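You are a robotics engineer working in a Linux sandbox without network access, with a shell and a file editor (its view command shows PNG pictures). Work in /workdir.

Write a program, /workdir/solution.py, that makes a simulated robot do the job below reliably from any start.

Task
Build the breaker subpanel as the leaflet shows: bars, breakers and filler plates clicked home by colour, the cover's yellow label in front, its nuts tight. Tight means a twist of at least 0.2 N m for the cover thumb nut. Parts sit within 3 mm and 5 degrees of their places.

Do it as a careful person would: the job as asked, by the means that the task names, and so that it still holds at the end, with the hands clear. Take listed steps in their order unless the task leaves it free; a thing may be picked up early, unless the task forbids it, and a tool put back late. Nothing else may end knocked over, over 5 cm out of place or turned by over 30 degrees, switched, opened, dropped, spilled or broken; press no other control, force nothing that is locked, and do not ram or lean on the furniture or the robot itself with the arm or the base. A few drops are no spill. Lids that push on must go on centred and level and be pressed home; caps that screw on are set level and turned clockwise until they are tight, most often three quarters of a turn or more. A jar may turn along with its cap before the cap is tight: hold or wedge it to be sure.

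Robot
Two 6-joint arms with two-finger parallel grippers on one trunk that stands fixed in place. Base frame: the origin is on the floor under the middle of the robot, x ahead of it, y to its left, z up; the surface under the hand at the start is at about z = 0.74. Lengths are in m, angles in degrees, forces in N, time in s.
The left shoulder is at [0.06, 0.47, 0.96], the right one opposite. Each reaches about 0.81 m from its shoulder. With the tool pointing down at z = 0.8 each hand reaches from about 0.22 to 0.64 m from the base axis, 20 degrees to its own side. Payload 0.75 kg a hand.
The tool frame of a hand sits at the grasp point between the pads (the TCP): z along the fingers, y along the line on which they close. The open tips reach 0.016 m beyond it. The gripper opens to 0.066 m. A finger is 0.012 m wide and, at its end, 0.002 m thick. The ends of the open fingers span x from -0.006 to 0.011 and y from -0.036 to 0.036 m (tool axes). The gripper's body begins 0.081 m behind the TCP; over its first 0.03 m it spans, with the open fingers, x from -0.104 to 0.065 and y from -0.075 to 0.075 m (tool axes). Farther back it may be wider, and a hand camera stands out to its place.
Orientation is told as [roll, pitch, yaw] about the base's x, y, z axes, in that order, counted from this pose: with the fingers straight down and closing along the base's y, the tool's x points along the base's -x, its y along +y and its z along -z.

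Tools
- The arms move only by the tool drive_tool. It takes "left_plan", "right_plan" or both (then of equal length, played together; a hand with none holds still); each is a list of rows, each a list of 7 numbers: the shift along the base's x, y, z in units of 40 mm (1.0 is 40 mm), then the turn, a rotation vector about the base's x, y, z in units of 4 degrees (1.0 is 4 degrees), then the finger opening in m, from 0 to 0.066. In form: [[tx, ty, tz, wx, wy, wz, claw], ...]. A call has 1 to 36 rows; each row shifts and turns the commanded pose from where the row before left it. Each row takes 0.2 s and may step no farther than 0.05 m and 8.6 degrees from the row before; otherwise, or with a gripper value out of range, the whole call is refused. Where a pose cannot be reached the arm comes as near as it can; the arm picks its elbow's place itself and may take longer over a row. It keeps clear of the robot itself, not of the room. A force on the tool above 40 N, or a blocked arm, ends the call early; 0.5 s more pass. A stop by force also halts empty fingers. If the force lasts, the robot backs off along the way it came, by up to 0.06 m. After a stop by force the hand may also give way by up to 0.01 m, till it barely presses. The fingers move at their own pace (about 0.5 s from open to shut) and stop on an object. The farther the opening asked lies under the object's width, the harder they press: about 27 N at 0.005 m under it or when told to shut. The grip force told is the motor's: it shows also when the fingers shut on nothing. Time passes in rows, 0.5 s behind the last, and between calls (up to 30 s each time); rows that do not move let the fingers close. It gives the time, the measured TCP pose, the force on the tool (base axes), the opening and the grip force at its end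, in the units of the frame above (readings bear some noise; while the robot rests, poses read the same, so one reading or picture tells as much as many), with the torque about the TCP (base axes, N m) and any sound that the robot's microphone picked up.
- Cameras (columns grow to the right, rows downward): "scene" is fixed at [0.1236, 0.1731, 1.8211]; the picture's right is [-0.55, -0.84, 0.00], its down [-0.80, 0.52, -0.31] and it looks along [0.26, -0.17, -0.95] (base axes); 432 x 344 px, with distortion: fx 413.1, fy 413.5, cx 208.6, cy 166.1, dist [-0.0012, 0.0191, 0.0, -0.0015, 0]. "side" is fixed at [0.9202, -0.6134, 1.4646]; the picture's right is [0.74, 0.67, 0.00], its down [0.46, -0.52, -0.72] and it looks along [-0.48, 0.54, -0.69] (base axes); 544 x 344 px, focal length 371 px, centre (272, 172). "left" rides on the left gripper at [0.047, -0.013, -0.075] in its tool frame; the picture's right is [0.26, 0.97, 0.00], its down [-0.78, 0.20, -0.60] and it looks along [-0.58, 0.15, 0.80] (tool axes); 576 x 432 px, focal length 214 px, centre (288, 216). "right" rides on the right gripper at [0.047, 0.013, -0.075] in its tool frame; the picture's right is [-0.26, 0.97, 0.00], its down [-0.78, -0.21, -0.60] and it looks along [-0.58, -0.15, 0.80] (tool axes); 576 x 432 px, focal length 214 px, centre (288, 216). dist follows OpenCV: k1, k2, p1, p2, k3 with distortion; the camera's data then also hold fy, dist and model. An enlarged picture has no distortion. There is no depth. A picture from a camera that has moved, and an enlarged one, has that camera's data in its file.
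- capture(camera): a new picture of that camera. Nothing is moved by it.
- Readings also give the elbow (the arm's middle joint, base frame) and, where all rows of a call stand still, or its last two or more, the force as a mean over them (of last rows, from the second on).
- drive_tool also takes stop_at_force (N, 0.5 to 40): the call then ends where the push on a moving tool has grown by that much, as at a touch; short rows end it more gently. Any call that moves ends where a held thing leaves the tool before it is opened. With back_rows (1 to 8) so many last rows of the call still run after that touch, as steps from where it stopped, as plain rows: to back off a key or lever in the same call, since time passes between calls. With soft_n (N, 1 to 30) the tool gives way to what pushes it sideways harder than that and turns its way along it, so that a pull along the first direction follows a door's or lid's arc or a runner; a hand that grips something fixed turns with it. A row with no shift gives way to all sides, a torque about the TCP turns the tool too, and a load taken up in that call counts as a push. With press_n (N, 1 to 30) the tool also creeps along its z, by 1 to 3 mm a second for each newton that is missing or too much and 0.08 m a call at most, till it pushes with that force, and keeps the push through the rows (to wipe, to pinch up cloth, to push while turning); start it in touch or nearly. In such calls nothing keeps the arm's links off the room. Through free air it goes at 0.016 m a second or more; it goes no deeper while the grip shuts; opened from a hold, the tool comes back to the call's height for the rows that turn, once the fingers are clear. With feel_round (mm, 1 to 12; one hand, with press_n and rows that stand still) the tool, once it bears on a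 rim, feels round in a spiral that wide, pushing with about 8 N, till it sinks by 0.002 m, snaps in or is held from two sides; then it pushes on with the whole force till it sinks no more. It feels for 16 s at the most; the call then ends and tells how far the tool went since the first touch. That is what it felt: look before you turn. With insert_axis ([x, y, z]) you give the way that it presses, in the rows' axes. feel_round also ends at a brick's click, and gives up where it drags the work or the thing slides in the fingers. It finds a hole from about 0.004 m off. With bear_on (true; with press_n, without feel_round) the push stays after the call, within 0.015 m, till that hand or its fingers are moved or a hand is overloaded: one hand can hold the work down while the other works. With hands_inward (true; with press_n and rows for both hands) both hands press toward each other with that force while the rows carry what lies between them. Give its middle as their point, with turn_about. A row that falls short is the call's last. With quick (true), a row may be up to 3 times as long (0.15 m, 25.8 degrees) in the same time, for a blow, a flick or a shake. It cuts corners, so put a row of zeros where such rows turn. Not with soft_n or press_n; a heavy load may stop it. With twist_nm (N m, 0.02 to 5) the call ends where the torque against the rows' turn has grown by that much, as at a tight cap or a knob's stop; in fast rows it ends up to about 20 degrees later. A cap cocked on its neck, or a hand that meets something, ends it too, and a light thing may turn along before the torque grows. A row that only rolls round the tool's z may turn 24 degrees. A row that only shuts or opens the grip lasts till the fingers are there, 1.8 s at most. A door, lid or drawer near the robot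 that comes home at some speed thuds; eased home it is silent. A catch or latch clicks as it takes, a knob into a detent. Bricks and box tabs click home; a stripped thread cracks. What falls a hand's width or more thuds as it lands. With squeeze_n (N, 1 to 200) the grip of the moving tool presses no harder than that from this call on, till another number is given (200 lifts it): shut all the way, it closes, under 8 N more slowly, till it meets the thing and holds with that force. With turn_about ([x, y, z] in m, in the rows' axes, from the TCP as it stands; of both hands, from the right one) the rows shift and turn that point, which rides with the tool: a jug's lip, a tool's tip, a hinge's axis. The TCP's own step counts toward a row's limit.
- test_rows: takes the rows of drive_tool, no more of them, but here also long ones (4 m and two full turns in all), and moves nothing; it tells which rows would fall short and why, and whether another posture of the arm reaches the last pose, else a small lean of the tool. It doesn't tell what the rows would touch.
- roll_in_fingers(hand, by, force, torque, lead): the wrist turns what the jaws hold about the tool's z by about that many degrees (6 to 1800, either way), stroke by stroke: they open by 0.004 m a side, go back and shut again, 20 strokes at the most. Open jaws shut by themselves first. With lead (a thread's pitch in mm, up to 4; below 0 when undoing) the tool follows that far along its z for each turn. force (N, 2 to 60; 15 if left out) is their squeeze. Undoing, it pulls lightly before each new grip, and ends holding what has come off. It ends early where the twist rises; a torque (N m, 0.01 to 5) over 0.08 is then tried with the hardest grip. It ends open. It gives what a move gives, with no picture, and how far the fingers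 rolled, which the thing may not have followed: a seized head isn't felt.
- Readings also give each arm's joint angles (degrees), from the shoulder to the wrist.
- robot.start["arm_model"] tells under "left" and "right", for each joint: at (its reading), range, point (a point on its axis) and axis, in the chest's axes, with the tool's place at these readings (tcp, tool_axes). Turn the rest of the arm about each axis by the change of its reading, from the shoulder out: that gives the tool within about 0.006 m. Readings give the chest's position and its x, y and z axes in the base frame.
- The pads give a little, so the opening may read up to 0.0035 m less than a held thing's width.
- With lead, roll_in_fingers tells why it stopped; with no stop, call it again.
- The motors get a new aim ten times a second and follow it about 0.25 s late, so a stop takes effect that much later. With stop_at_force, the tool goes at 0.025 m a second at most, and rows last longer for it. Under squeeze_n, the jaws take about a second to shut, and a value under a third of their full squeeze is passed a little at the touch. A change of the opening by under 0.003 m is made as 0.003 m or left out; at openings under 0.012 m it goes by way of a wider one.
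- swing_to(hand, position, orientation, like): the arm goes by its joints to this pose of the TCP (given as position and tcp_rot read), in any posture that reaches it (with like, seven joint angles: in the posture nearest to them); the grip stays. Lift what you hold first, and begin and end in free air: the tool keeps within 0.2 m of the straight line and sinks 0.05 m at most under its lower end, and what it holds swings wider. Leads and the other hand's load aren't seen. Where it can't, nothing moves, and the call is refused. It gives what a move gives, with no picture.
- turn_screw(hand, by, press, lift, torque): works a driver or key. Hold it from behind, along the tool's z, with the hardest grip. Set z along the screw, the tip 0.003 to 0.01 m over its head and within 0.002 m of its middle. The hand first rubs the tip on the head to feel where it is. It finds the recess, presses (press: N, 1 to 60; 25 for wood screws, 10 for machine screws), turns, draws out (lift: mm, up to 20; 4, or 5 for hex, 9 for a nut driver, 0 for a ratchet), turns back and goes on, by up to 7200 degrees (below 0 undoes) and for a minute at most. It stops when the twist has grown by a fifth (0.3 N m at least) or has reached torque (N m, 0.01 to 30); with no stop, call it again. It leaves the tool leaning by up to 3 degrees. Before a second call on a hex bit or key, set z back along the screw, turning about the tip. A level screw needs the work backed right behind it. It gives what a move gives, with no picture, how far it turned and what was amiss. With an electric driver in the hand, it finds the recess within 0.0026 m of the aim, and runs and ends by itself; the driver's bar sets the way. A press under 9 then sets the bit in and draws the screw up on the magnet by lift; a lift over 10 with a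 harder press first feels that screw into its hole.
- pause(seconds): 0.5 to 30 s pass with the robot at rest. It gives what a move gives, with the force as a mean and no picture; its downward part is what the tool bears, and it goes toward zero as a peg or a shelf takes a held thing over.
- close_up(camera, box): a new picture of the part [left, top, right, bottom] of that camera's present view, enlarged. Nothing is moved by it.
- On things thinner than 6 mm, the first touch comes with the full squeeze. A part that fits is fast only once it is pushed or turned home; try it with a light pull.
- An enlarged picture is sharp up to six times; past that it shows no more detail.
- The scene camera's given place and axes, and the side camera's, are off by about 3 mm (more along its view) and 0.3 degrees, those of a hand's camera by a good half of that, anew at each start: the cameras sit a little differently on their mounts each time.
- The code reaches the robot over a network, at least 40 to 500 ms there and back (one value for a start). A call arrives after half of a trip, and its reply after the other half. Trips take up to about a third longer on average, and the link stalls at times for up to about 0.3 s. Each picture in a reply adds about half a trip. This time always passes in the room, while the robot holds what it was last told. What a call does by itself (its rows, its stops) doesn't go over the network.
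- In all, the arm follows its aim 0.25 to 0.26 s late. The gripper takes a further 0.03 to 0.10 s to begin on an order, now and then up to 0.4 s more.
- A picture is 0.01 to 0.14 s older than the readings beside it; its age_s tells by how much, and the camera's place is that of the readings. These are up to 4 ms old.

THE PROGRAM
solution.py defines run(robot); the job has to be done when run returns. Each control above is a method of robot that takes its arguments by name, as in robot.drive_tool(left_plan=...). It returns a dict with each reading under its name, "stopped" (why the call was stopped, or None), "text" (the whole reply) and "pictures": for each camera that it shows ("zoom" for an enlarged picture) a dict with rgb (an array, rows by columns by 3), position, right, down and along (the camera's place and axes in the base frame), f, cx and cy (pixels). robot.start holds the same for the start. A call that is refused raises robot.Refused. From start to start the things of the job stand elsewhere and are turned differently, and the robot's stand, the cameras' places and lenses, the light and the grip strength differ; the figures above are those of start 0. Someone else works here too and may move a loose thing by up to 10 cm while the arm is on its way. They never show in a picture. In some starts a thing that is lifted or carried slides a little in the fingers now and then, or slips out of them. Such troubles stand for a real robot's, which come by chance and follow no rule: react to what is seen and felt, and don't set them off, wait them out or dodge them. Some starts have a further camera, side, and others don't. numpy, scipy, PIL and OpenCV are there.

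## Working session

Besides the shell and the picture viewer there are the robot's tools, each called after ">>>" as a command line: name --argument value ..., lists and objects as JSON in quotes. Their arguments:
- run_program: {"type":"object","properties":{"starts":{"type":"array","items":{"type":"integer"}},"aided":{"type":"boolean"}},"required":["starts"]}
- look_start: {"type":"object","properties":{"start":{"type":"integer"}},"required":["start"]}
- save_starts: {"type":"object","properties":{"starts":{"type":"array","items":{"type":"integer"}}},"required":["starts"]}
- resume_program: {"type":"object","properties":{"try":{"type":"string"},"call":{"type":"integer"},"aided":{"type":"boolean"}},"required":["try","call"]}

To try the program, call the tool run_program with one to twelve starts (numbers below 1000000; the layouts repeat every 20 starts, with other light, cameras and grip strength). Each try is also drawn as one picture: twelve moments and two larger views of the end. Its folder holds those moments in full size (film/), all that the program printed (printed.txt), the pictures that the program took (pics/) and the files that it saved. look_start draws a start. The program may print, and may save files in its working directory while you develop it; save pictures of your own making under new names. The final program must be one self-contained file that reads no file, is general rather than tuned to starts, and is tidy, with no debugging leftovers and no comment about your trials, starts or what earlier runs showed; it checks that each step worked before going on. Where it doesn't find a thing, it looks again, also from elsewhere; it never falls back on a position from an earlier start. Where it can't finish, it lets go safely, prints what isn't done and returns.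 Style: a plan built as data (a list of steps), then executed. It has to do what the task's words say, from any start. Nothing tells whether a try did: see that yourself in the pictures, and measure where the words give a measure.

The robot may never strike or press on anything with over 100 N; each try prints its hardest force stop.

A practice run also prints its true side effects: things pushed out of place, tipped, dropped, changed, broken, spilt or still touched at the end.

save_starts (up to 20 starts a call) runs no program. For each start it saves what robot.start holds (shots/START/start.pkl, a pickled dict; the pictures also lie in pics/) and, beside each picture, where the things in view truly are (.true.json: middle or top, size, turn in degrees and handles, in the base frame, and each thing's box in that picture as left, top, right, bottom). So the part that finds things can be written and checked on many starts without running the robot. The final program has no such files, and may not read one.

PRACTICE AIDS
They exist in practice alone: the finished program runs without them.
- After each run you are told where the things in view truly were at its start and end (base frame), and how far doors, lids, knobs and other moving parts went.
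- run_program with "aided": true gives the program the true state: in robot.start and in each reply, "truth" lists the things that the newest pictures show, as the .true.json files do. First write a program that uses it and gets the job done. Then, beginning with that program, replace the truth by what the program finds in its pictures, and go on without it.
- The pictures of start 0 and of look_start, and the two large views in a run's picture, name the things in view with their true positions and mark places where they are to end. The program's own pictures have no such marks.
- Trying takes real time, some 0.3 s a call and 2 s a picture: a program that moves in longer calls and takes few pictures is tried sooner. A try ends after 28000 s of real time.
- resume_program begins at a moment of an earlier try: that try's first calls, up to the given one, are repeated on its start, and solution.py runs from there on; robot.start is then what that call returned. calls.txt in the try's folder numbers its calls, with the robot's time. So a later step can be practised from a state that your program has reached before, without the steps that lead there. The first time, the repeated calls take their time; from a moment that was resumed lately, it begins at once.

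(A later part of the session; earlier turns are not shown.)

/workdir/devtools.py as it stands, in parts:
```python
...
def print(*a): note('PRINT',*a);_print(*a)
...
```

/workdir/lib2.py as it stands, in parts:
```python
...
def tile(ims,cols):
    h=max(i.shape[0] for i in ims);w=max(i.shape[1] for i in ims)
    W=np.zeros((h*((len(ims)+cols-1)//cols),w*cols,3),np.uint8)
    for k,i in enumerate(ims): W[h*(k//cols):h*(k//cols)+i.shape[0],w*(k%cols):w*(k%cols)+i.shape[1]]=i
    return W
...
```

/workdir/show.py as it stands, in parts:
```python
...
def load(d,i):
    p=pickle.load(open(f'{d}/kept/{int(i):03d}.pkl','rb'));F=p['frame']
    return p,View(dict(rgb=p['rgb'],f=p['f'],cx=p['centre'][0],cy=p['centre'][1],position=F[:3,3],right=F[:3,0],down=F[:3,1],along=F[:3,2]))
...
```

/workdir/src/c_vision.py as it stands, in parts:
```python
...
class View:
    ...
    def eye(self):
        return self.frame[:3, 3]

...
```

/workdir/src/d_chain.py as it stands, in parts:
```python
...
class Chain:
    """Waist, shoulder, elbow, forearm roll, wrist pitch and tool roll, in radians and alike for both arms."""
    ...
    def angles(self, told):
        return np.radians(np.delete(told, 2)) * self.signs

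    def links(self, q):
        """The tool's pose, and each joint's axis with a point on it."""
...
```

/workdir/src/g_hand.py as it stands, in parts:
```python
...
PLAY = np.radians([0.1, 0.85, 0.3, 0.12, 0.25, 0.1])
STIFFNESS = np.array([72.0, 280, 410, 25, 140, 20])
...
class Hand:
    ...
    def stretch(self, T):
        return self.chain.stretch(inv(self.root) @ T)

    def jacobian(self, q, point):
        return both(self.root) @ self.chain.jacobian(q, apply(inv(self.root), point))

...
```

```bash
cd /workdir && cat > t21.py <<'E'
import sys,glob,pickle
exec(''.join(open(f).read() for f in sorted(glob.glob('/workdir/src/*.py'))))
np.set_printoptions(precision=2,suppress=True,linewidth=200,floatmode='fixed')
for s in(3,24):
  L=pickle.load(open(f'runs/021_start{s}/L.pkl','rb'));st=pickle.load(open(f'shots/{s%20}/start.pkl','rb'))
  for side in('left','right'):
    C=Chain(st,side);R=[l for l in L if l['side']==side]
    print(s,side,'short at',[i for i,l in enumerate(R) if l['short'] or not l['ok']])
    D=np.degrees([l['qa']-l['qm']-l['lag'] for l in R])
    for i in range(1,len(R)-1,8 if side=='left' else 16): print(i,'s%.3f'%C.stretch(R[i]['told']),D[i],D[i+1],D[i+3],'told-q',np.degrees(R[i]['qm']-C.angles(R[i]['q'])))
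E
python3 t21.py
```

```text
3 left short at []
1 s0.561 [ 0.38 -1.16  0.64 -0.56 -0.73 -0.68] [ 0.30 -0.47 -0.87 -0.60  0.30  0.21] [ 0.12 -0.39 -1.10 -0.76  0.29  0.07] told-q [-0.01  0.07 -0.11  0.09  0.08  0.02]
9 s0.516 [-0.47 -0.76  0.76  1.40 -0.79 -0.99] [-0.46 -0.53 -0.12  1.51 -0.19 -1.35] [-0.41 -0.41 -0.23  1.64 -0.57 -1.06] told-q [ 0.01 -0.04  0.12  0.03 -0.18  0.00]
17 s0.567 [-0.02 -2.45  3.12  0.25 -3.76 -0.11] [-0.02 -0.95  2.65  0.28 -3.36 -0.39] [ 0.01 -2.66  3.47  0.01 -3.97 -0.38] told-q [ 0.02 -0.03 -0.02 -0.10  0.01 -0.03]
25 s0.517 [ 0.13  0.11 -0.53 -0.08 -0.05 -0.29] [ 0.14  0.20 -0.87 -0.26  0.33 -0.26] [ 0.03  0.16 -1.09 -0.16  0.51 -0.20] told-q [ 0.02 -0.03  0.08  0.04 -0.04 -0.02]
33 s0.587 [-0.31 -2.29  2.41  0.29 -2.45  0.91] [-0.21 -0.71  2.15  0.30 -2.26  1.37] [-0.18 -2.70  3.18  0.42 -2.86  1.55] told-q [-0.02 -0.04  0.13 -0.04  0.00 -0.06]
41 s0.523 [ 0.46 -1.21  0.89 -1.32 -1.37  0.68] [ 0.49 -0.34 -0.10 -1.28 -0.84  0.78] [ 0.62 -0.82  0.40 -1.21 -1.44  0.71] told-q [-0.03  0.06 -0.08  0.06  0.09 -0.12]
49 s0.521 [ 0.23  0.13 -0.77 -0.43  0.06  0.26] [ 0.13  0.28 -1.28 -0.35  0.59  0.20] [ 0.14 -0.27 -0.55 -0.28 -0.08  0.04] told-q [ 0.03 -0.00 -0.02  0.08 -0.02 -0.11]
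57 s0.585 [-0.42  0.25 -1.66  1.12  0.10 -0.55] [-0.43 -0.41 -0.47  1.35 -0.09 -0.97] [-0.41 -0.91 -0.06  1.26 -0.55 -0.87] told-q [ 0.04 -0.17  0.22  0.00 -0.16 -0.09]
65 s0.513 [-0.12 -1.14  1.28 -0.20 -2.33  0.89] [-0.12 -0.97  0.75  0.07 -2.15  0.76] [-0.11 -1.08  1.63  0.05 -2.41  0.91] told-q [ 0.01  0.03 -0.02 -0.00  0.06 -0.06]
73 s0.511 [ 0.37 -0.63  0.32 -0.80 -1.66 -0.30] [ 0.38 -0.17 -0.08 -0.76 -1.17 -0.07] [ 0.18 -0.36  0.43 -0.87 -1.65 -0.24] told-q [-0.01 -0.00 -0.03  0.01  0.04  0.02]
81 s0.586 [-0.02  0.09 -1.37 -0.17  0.64  0.12] [ 0.03 -0.25 -1.19 -0.16  0.52  0.08] [-0.00 -0.22 -1.24 -0.17  0.24 -0.09] told-q [ 0.05 -0.01  0.06  0.03 -0.05 -0.05]
89 s0.529 [ 0.16 -0.18 -0.58 -0.23 -0.14 -0.24] [ 0.13  0.24 -1.23 -0.58  0.24  0.07] [ 0.15 -0.04 -0.80 -0.80 -0.47  0.32] told-q [ 0.00  0.00 -0.02 -0.00  0.13 -0.12]
97 s0.588 [-0.44  0.13 -1.27  2.11 -0.67 -2.04] [-0.38  0.10 -1.31  2.40 -0.41 -2.18] [-0.30 -0.08 -0.67  2.17 -1.07 -1.98] told-q [ 0.03 -0.12  0.15 -0.04 -0.17 -0.07]
105 s0.559 [-0.27 -0.33 -0.49  1.13 -1.02 -0.35] [-0.24 -0.09 -0.59  1.32 -0.89 -0.48] [-0.23 -0.69  0.46  0.97 -1.89 -0.50] told-q [ 0.01 -0.03  0.08 -0.10 -0.09  0.02]
3 right short at []
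1 s0.534 [-0.31 -1.57  1.86  0.62 -3.00 -0.39] [-0.43 -1.56  2.02  0.69 -3.23 -0.48] [-0.37 -1.64  2.15  0.73 -3.50 -0.47] told-q [-0.04 -0.09 -0.03  0.01  0.11  0.05]
17 s0.511 [ 0.24 -0.29  0.01 -1.00 -0.19  1.02] [ 0.21 -0.25 -0.49 -1.16  0.23  1.03] [ 0.17 -0.24 -0.14 -1.08 -0.27  0.99] told-q [-0.02 -0.01  0.12 -0.06 -0.13  0.08]
33 s0.576 [ 0.20 -0.99  0.64 -1.02 -1.44  0.09] [ 0.19 -1.48  1.62 -1.05 -2.00  0.42] [ 0.19 -1.71  1.58 -1.41 -2.09  0.42] told-q [-0.01 -0.09  0.07  0.07 -0.07  0.05]
49 s0.533 [ 0.03 -0.47 -0.36 -0.81 -0.17  0.48] [-0.03 -0.15 -0.63 -0.89  0.09  0.45] [ 0.05 -0.45 -0.38 -0.66  0.01  0.27] told-q [ 0.04 -0.06  0.11 -0.03 -0.08  0.07]
65 s0.568 [ 0.40 -1.49  1.72 -1.68 -1.36  1.57] [ 0.37 -0.73  0.69 -1.74 -1.09  1.54] [ 0.31 -1.20  1.17 -1.79 -1.52  1.86] told-q [-0.03 -0.08  0.06  0.02 -0.07  0.03]
81 s0.553 [ 0.09 -0.95  0.29 -0.77 -1.25  0.47] [ 0.17 -1.00  0.52 -1.22 -1.65  0.79] [ 0.17 -1.36  1.08 -0.95 -2.13  0.32] told-q [ 0.04 -0.03 -0.04 -0.01  0.04  0.05]
97 s0.518 [ 0.11 -0.36 -0.33 -0.78 -0.74 -0.26] [ 0.14 -0.24 -0.61 -0.89 -0.62 -0.10] [ 0.05 -0.37 -0.41 -0.97 -0.58 -0.29] told-q [ 0.01 -0.00  0.04  0.05 -0.01 -0.02]
24 left short at []
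1 s0.578 [ 0.12 -0.98 -1.12  0.10  0.18  0.42] [ 0.08 -0.57 -1.04 -0.06  0.67  0.41] [ 0.06 -1.80  0.08 -0.00 -0.61  0.29] told-q [-0.03 -0.07  0.17 -0.07 -0.18 -0.07]
9 s0.553 [ 0.13 -1.12 -0.47 -0.04 -0.05 -0.23] [-0.13 -1.26 -0.28  0.18 -0.14 -0.01] [-0.06 -1.47  0.09  0.08 -0.55 -0.16] told-q [-0.07  0.01 -0.04  0.08 -0.01 -0.02]
17 s0.559 [-0.06 -1.29 -0.47  0.47  0.14 -0.27] [-0.02 -1.15 -0.36  0.44 -0.03 -0.40] [ 0.06 -1.65  0.01  0.07 -0.64 -0.02] told-q [-0.03  0.15 -0.17  0.06  0.17 -0.05]
25 s0.578 [ 0.02 -1.28 -0.49 -0.44 -0.20  0.27] [ 0.01 -1.46  0.14 -0.94 -0.47  0.74] [ 0.03 -1.70 -0.02 -0.27 -0.61  0.23] told-q [ 0.02  0.06 -0.11 -0.06  0.07 -0.05]
33 s0.577 [ 0.09 -1.75  0.48 -0.52 -0.62  0.41] [-0.03 -1.74  0.23 -0.24 -0.45  0.24] [ 0.05 -1.96  0.48 -0.41 -0.68  0.64] told-q [ 0.04 -0.05  0.10  0.02 -0.09  0.03]
41 s0.529 [-0.10 -1.14 -0.14  0.02 -0.07 -0.17] [-0.09 -1.25 -0.06  0.08 -0.12  0.19] [-0.07 -1.16 -0.49 -0.05 -0.16 -0.21] told-q [ 0.03  0.04 -0.02  0.01  0.03 -0.08]
49 s0.581 [ 0.10 -1.19 -0.63 -0.02  0.04  0.16] [ 0.05 -0.40 -0.12 -0.04 -0.06  0.02] [-0.04 -1.08 -0.79  0.06  0.00  0.21] told-q [-0.00 -0.02  0.12 -0.02 -0.13  0.01]
57 s0.560 [ 0.02 -1.50  0.05  0.34 -0.24 -0.52] [-0.09 -1.46  0.23  0.49 -0.53 -0.46] [ 0.01 -1.43 -0.50  0.01 -0.05  0.33] told-q [-0.05  0.04 -0.09  0.02  0.07 -0.02]
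65 s0.576 [ 0.10 -1.60  0.17  0.08 -0.65 -0.12] [ 0.03 -1.73  0.48  0.23 -0.56 -0.20] [ 0.01 -1.62  0.29  0.43 -0.55 -0.39] told-q [-0.06  0.04 -0.09  0.05  0.10 -0.10]
73 s0.544 [ 0.15 -1.10 -0.94 -0.24 -0.03  0.25] [-0.01 -1.27 -0.93  0.51  0.33 -0.63] [ 0.04 -1.39 -0.44 -0.63 -0.71  0.61] told-q [-0.01  0.03  0.05 -0.10 -0.09  0.09]
81 s0.552 [ 0.09 -1.24 -0.38 -0.28 -0.10  0.09] [ 0.12 -1.20 -0.27 -0.22  0.10  0.39] [ 0.08 -1.08 -0.82 -0.04 -0.01  0.12] told-q [ 0.03 -0.08  0.07 -0.01 -0.02 -0.09]
89 s0.557 [ 0.04 -1.45 -0.51 -0.27  0.40 -0.24] [ 0.04 -1.14 -0.27 -0.09 -0.16  0.20] [-0.07 -1.71  0.35 -0.23 -0.85  0.15] told-q [-0.05  0.06 -0.06  0.03  0.09 -0.03]
97 s0.546 [-0.10 -1.09 -0.64  0.08  0.16  0.20] [-0.12 -1.11 -0.38  0.17 -0.04 -0.16] [-0.10 -1.21 -0.34  0.08 -0.33 -0.01] told-q [ 0.03 -0.02  0.01 -0.02  0.08 -0.05]
105 s0.584 [ 0.02 -1.70  0.41 -0.12 -0.83  0.43] [ 0.06 -0.68 -0.72 -0.25  0.11  0.36] [ 0.02 -1.42  0.03 -0.11 -0.56  0.25] told-q [ 0.03 -0.02  0.00 -0.07 -0.12  0.03]
24 right short at []
1 s0.505 [ 0.16 -1.32 -0.29  0.10  0.11  0.09] [-0.01 -1.35  0.02  0.21 -0.14 -0.32] [ 0.01 -1.01 -0.49 -0.09 -0.18 -0.19] told-q [ 0.01  0.03  0.04 -0.01  0.01  0.02]
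17 s0.502 [ 0.08 -1.26 -0.35 -0.32  0.13  0.28] [ 0.06 -1.30 -0.28 -0.32  0.12  0.30] [ 0.03 -1.09 -0.70 -0.09  0.29 -0.21] told-q [ 0.00 -0.06  0.08  0.06  0.04  0.07]
33 s0.582 [ 0.03 -0.73 -0.31 -0.14 -0.13 -0.38] [ 0.01 -1.24 -0.90  0.04  0.39 -0.20] [ 0.05 -1.10 -0.67  0.05  0.04 -0.08] told-q [ 0.04  0.03  0.05 -0.03 -0.05  0.06]
49 s0.526 [ 0.08 -1.03 -1.15  0.10  0.38  0.03] [ 0.07 -1.22 -0.46 -0.27 -0.01 -0.01] [-0.05 -1.07 -1.09  0.05  0.15 -0.05] told-q [ 0.04 -0.04  0.12 -0.10 -0.08  0.18]
65 s0.566 [ 0.14 -1.44 -0.65  0.01 -0.07  0.06] [ 0.06 -0.51 -0.78  0.06  0.46 -0.04] [ 0.04 -1.61 -0.16  0.21 -0.35  0.03] told-q [ 0.00 -0.04  0.05  0.03 -0.01  0.12]
81 s0.542 [ 0.18 -1.39 -0.55 -0.30  0.40  0.29] [ 0.09 -1.58 -0.35 -0.16  0.41 -0.26] [-0.09 -1.33 -0.68 -0.09  0.14 -0.52] told-q [-0.04 -0.06  0.04 -0.02 -0.00  0.08]
97 s0.579 [ 0.22 -1.20 -0.96 -0.08  0.22 -0.33] [ 0.09 -1.29 -1.01  0.06  0.64 -0.12] [ 0.03 -0.71 -1.32  0.02  0.58 -0.07] told-q [-0.04  0.00  0.05  0.06 -0.02  0.06]
```

```bash
cd /workdir && cat > t21.py <<'E'
import sys,glob,pickle
exec(''.join(open(f).read() for f in sorted(glob.glob('/workdir/src/*.py'))))
np.set_printoptions(precision=2,suppress=True,linewidth=200,floatmode='fixed')
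s=24;L=pickle.load(open(f'runs/021_start{s}/L.pkl','rb'));st=pickle.load(open(f'shots/{s%20}/start.pkl','rb'))
def feats(C,l):
    q=l['qm'];T,ax,pt=C.links(q)
    def grav(p,upto): 
        t=np.einsum('ij,ij->i',np.cross(ax,p-pt),np.tile(Z,(6,1)));t[upto:]=0;return t
    g=[grav(pt[2],2),grav(pt[3],3),grav(pt[3]+T[:3,2]*.1,6),grav(pt[3]+T[:3,0]*.1,6)-grav(pt[3],3)]
    cols=[-x*9.81/STIFFNESS for x in g]
    cols+=[np.eye(6)[j]*l['lag'][j] for j in range(6)]
    return np.array(cols).T
for sides in(['left'],['right'],['left','right']):
    A=[];b=[];k=[]
    for side in sides:
        C=Chain(st,side);R=[l for l in L if l['side']==side][1:-1]
        for i,l in enumerate(R):
            J=C.jacobian(l['qm'])*np.array([1000]*3+[200]*3)[:,None]
            A.append(J@feats(C,l));b.append(J@(l['qa']-l['qm']));k.append(i%4)
    A=np.array(A);b=np.array(b);k=np.array(k)
    for sel,name in((k>=0,'all'),):
        x=np.linalg.lstsq(np.vstack(A[sel]),np.hstack(b[sel]),rcond=None)[0];r=b-A@x
        print(sides,name,'mass',x[:4],'play',np.degrees(x[4:]*PLAY))
        for j in range(4): print('  ',j,'mean',r[k==j].mean(0),'sd',r[k==j].std(0))
        print('   diff 1->2 sd',(r[k==2]-r[k==1]).std(0),' 0->1',(r[k==1]-r[k==0]).std(0))
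print(r[:24])
E
python3 t21.py
```

```text
['left'] all mass [ 0.63 -1.07 -0.23  0.02] play [0.12 0.71 0.50 0.11 0.21 0.18]
   0 mean [ 0.07  0.44  0.06 -0.09  0.06 -0.17] sd [0.93 0.69 2.07 0.69 0.81 0.58]
   1 mean [ 0.19 -0.20 -0.48 -0.27 -0.17 -0.14] sd [0.64 0.50 1.99 0.67 0.84 0.49]
   2 mean [ 0.11 -0.02 -1.52 -0.18 -0.10 -0.30] sd [0.86 0.82 3.51 0.87 1.05 0.56]
   3 mean [-0.29  0.38  1.10 -0.61 -0.50 -0.26] sd [0.65 0.59 2.15 0.62 1.00 0.50]
   diff 1->2 sd [0.80 0.92 4.41 1.16 1.40 0.67]  0->1 [0.93 0.66 2.65 0.83 1.10 0.65]
['right'] all mass [ 0.91 -1.20 -0.28 -0.01] play [0.12 0.64 0.48 0.13 0.22 0.17]
   0 mean [-1.00  0.32  0.21 -0.27  0.55  0.24] sd [0.93 0.85 2.00 0.83 0.87 0.65]
   1 mean [-0.39  0.20 -0.13 -0.08  0.35  0.28] sd [0.74 0.49 2.24 0.70 0.94 0.57]
   2 mean [-0.12  0.27 -0.57  0.03  0.09  0.10] sd [1.13 0.69 3.35 0.91 1.13 0.55]
   3 mean [-0.43 -0.02  1.77  0.26 -0.00  0.11] sd [0.89 0.62 1.52 0.61 0.62 0.60]
   diff 1->2 sd [0.95 0.62 3.85 0.98 1.37 0.70]  0->1 [0.80 0.92 3.16 1.11 1.14 0.63]
['left', 'right'] all mass [ 0.86 -1.19 -0.23  0.01] play [0.12 0.68 0.49 0.12 0.22 0.18]
   0 mean [-0.48  0.48  0.14 -0.07  0.30  0.03] sd [1.01 0.79 2.12 0.79 0.86 0.63]
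   1 mean [-0.11  0.20 -0.26  0.03  0.07  0.07] sd [0.69 0.52 2.24 0.68 0.91 0.55]
   2 mean [ 0.00  0.32 -0.99  0.10 -0.03 -0.10] sd [1.01 0.76 3.58 0.90 1.11 0.58]
   3 mean [-0.38  0.21  1.46 -0.16 -0.25 -0.08] sd [0.77 0.66 1.94 0.76 0.86 0.58]
   diff 1->2 sd [0.89 0.77 4.13 1.07 1.39 0.68]  0->1 [0.94 0.86 2.99 1.01 1.14 0.64]
[[ 1.13  1.33 -1.58  0.73  0.39 -0.77]
 [-0.13  0.65 -3.31  1.13  2.05 -0.93]
 [ 0.52  0.40  0.37 -0.50 -0.39 -0.91]
 [-0.08  0.62  3.51 -0.96 -1.62 -0.55]
 [ 0.92 -0.15  4.11 -0.55 -0.81 -0.46]
 [-0.85 -0.52  0.28 -0.38 -0.71 -0.15]
 [-1.82  1.10 -9.39  2.05  1.53 -0.13]
 [ 0.97  0.58  3.26 -0.97 -0.50 -0.22]
 [ 1.23 -0.05  1.91 -0.75 -0.95  0.84]
 [-0.17 -0.41 -0.66  0.26 -0.98 -0.40]
 [ 0.18 -1.48  0.89 -1.49 -0.42  0.08]
 [-0.72  1.05  0.34 -0.24 -1.00  0.27]
 [-0.40  0.31 -0.30  0.12  0.88 -1.08]
 [-0.06  0.04  0.96 -0.60  0.24 -0.50]
 [-0.19 -0.28  0.10 -0.40 -0.62  0.54]
 [-1.69  0.55 -0.87 -0.40 -0.11  0.87]
 [-0.45  1.35 -1.65  1.14 -0.05  0.50]
 [ 0.24  0.08 -1.30 -0.20 -0.26  0.59]
 [-0.81  0.45  0.37  0.30  0.74 -1.38]
 [-0.45  0.45  2.11 -1.79  0.60 -0.62]
 [-0.73  0.54 -2.52 -0.51  1.09 -0.71]
 [-0.30 -0.42  0.36 -0.74 -0.53  0.77]
 [ 0.37 -0.69  1.00 -0.81 -0.77 -0.14]
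 [-0.71  0.33 -3.24  0.02  1.21 -1.27]]
```

```bash
cd /workdir && cat >> t21.py <<'E'
rows=[]
for side in('left','right'):
    C=Chain(st,side);R=[l for l in L if l['side']==side][1:-1]
    for i,l in enumerate(R):
        if i%4:
            J=C.jacobian(l['qm'])*np.array([1000]*3+[200]*3)[:,None];res=J@(l['qa']-l['qm']-feats(C,l)@x)
            want=np.degrees(l['qa']-l['lag']-R[i-1]['qa']+R[i-1]['lag']);got=np.degrees(l['qm']-R[i-1]['qm'])
            rows.append((i%4,want[1],got[1],want[2],got[2],np.degrees(R[i-1]['lag'][1]),np.degrees(l['lag'][1]),C.stretch(l['told']),res[2]))
rows=np.array(rows);print('kind wantS gotS wantE gotE lag0 lag1 stretch resz');print(rows[np.argsort(-np.abs(rows[:,-1]))][:28]);print(np.percentile(np.abs(rows[:,-1]),[50,75,90]))
E
python3 t21.py | tail -31
```

```text
 [-0.71  0.33 -3.24  0.02  1.21 -1.27]]
kind wantS gotS wantE gotE lag0 lag1 stretch resz
[[  2.00   1.29   0.06   1.55   1.50   0.85  -0.85   0.55 -11.06]
 [  2.00   1.13   0.08   1.73   0.90   0.83  -0.85   0.57 -10.32]
 [  2.00   1.37   0.24   1.37   1.30   0.85  -0.64   0.55  -9.39]
 [  2.00   1.08   0.12   1.84   1.40   0.85  -0.85   0.57  -8.81]
 [  2.00   1.37   0.03   1.28   1.22   0.85  -0.85   0.57  -8.56]
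 [  2.00   1.24   0.05   1.54   1.75   0.85  -0.85   0.57  -7.06]
 [  1.00   1.15  -0.13   5.54   5.35   0.85  -0.85   0.57  -6.82]
 [  1.00   0.85   0.05   6.07   5.56   0.85  -0.85   0.57  -6.76]
 [  2.00   1.15   0.16   1.81   2.21   0.85  -0.78   0.55  -6.20]
 [  1.00   0.81  -0.10   6.14   6.02  -0.85  -0.85   0.57  -6.16]
 [  2.00   1.30   0.21   1.62   1.50   0.85  -0.85   0.53  -6.01]
 [  2.00   1.74   1.62   0.76   0.04   0.85   0.85   0.54  -5.21]
 [  3.00  -4.36  -4.27  -4.02  -3.51   0.85  -0.85   0.54   4.98]
 [  3.00  -4.33  -4.04  -3.97  -3.86   0.85  -0.85   0.54   4.82]
 [  2.00   1.08   0.04   1.82   1.42   0.85  -0.85   0.57  -4.53]
 [  1.00   1.43   0.50   5.10   5.23  -0.85   0.27   0.56  -4.39]
 [  3.00  -2.15  -1.94  -7.55  -7.59   0.85  -0.85   0.58   4.36]
 [  3.00  -4.68  -4.44  -3.25  -3.02   0.85  -0.85   0.55   4.25]
 [  2.00   0.93  -0.02   2.10   2.00   0.85  -0.85   0.57  -4.18]
 [  3.00  -2.61  -3.58  -6.50  -4.88   0.85  -0.85   0.58   4.07]
 [  2.00   1.99   2.08   0.98   0.81   0.85   0.85   0.45   3.86]
 [  1.00   3.46   3.81   2.74   2.90  -0.85   0.85   0.46   3.72]
 [  3.00  -2.54  -1.40  -6.75  -5.67  -0.85  -0.85   0.58   3.68]
 [  2.00   1.41   0.60   1.18   2.02   0.85  -0.17   0.57  -3.61]
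 [  3.00  -1.89  -1.52  -8.01  -8.31   0.85  -0.85   0.58   3.51]
 [  1.00   1.43   0.10   4.92   5.98   0.85   0.00   0.58  -3.50]
 [  3.00  -3.65  -4.21  -5.51  -4.62   0.85  -0.85   0.53   3.43]
 [  3.00  -3.48  -2.43  -4.95  -5.62  -0.17  -0.85   0.58   3.31]]
[1.34 3.09 4.28]
```

```bash
cd /workdir && cat >> t21.py <<'E'
print('robust')
def feats2(C,l):
    q=l['qm'];T,ax,pt=C.links(q);r=lambda p,j:np.cross(ax[j],p-pt[j])[2]
    E=np.eye(6);cols=[E[1],E[2],E[4],E[1]*r(pt[3],1),E[2]*r(pt[3],2),E[4]*r(T[:3,3],4)+E[3]*r(T[:3,3],3)*5]
    return np.array([np.radians(c) for c in cols]+[E[j]*l['lag'][j] for j in range(6)]).T
for use in([0,1,2,3,4,5],[0,1],[3,4]):
    A=[];b=[]
    for side in('left','right'):
        C=Chain(st,side);R=[l for l in L if l['side']==side][1:-1]
        for i,l in enumerate(R):
            if i%4==0 or abs(l['qm'][1]-R[i-1]['qm'][1])>.008:
                J=C.jacobian(l['qm'])*np.array([1000]*3+[200]*3)[:,None];A.append((J@feats2(C,l))[:,use+list(range(6,12))]);b.append(J@(l['qa']-l['qm']))
    A=np.array(A);b=np.array(b);x=np.linalg.lstsq(np.vstack(A),np.hstack(b),rcond=None)[0];r=b-A@x
    print(len(b),x[:-6],'play',np.degrees(x[-6:]*PLAY),'sd',r.std(0))
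E
python3 t21.py | tail -4
```

```text
robust
209 [ 0.04 -0.57 -0.06  2.50 -0.57  0.51] play [0.12 0.81 0.37 0.13 0.17 0.19] sd [0.76 0.63 1.70 0.65 0.79 0.61]
209 [-1.26 -0.41] play [0.11 0.78 0.43 0.17 0.21 0.18] sd [0.80 0.78 2.03 0.89 1.00 0.60]
209 [2.38 1.67] play [0.11 0.81 0.36 0.17 0.18 0.19] sd [0.80 0.71 1.74 0.78 0.83 0.60]
```

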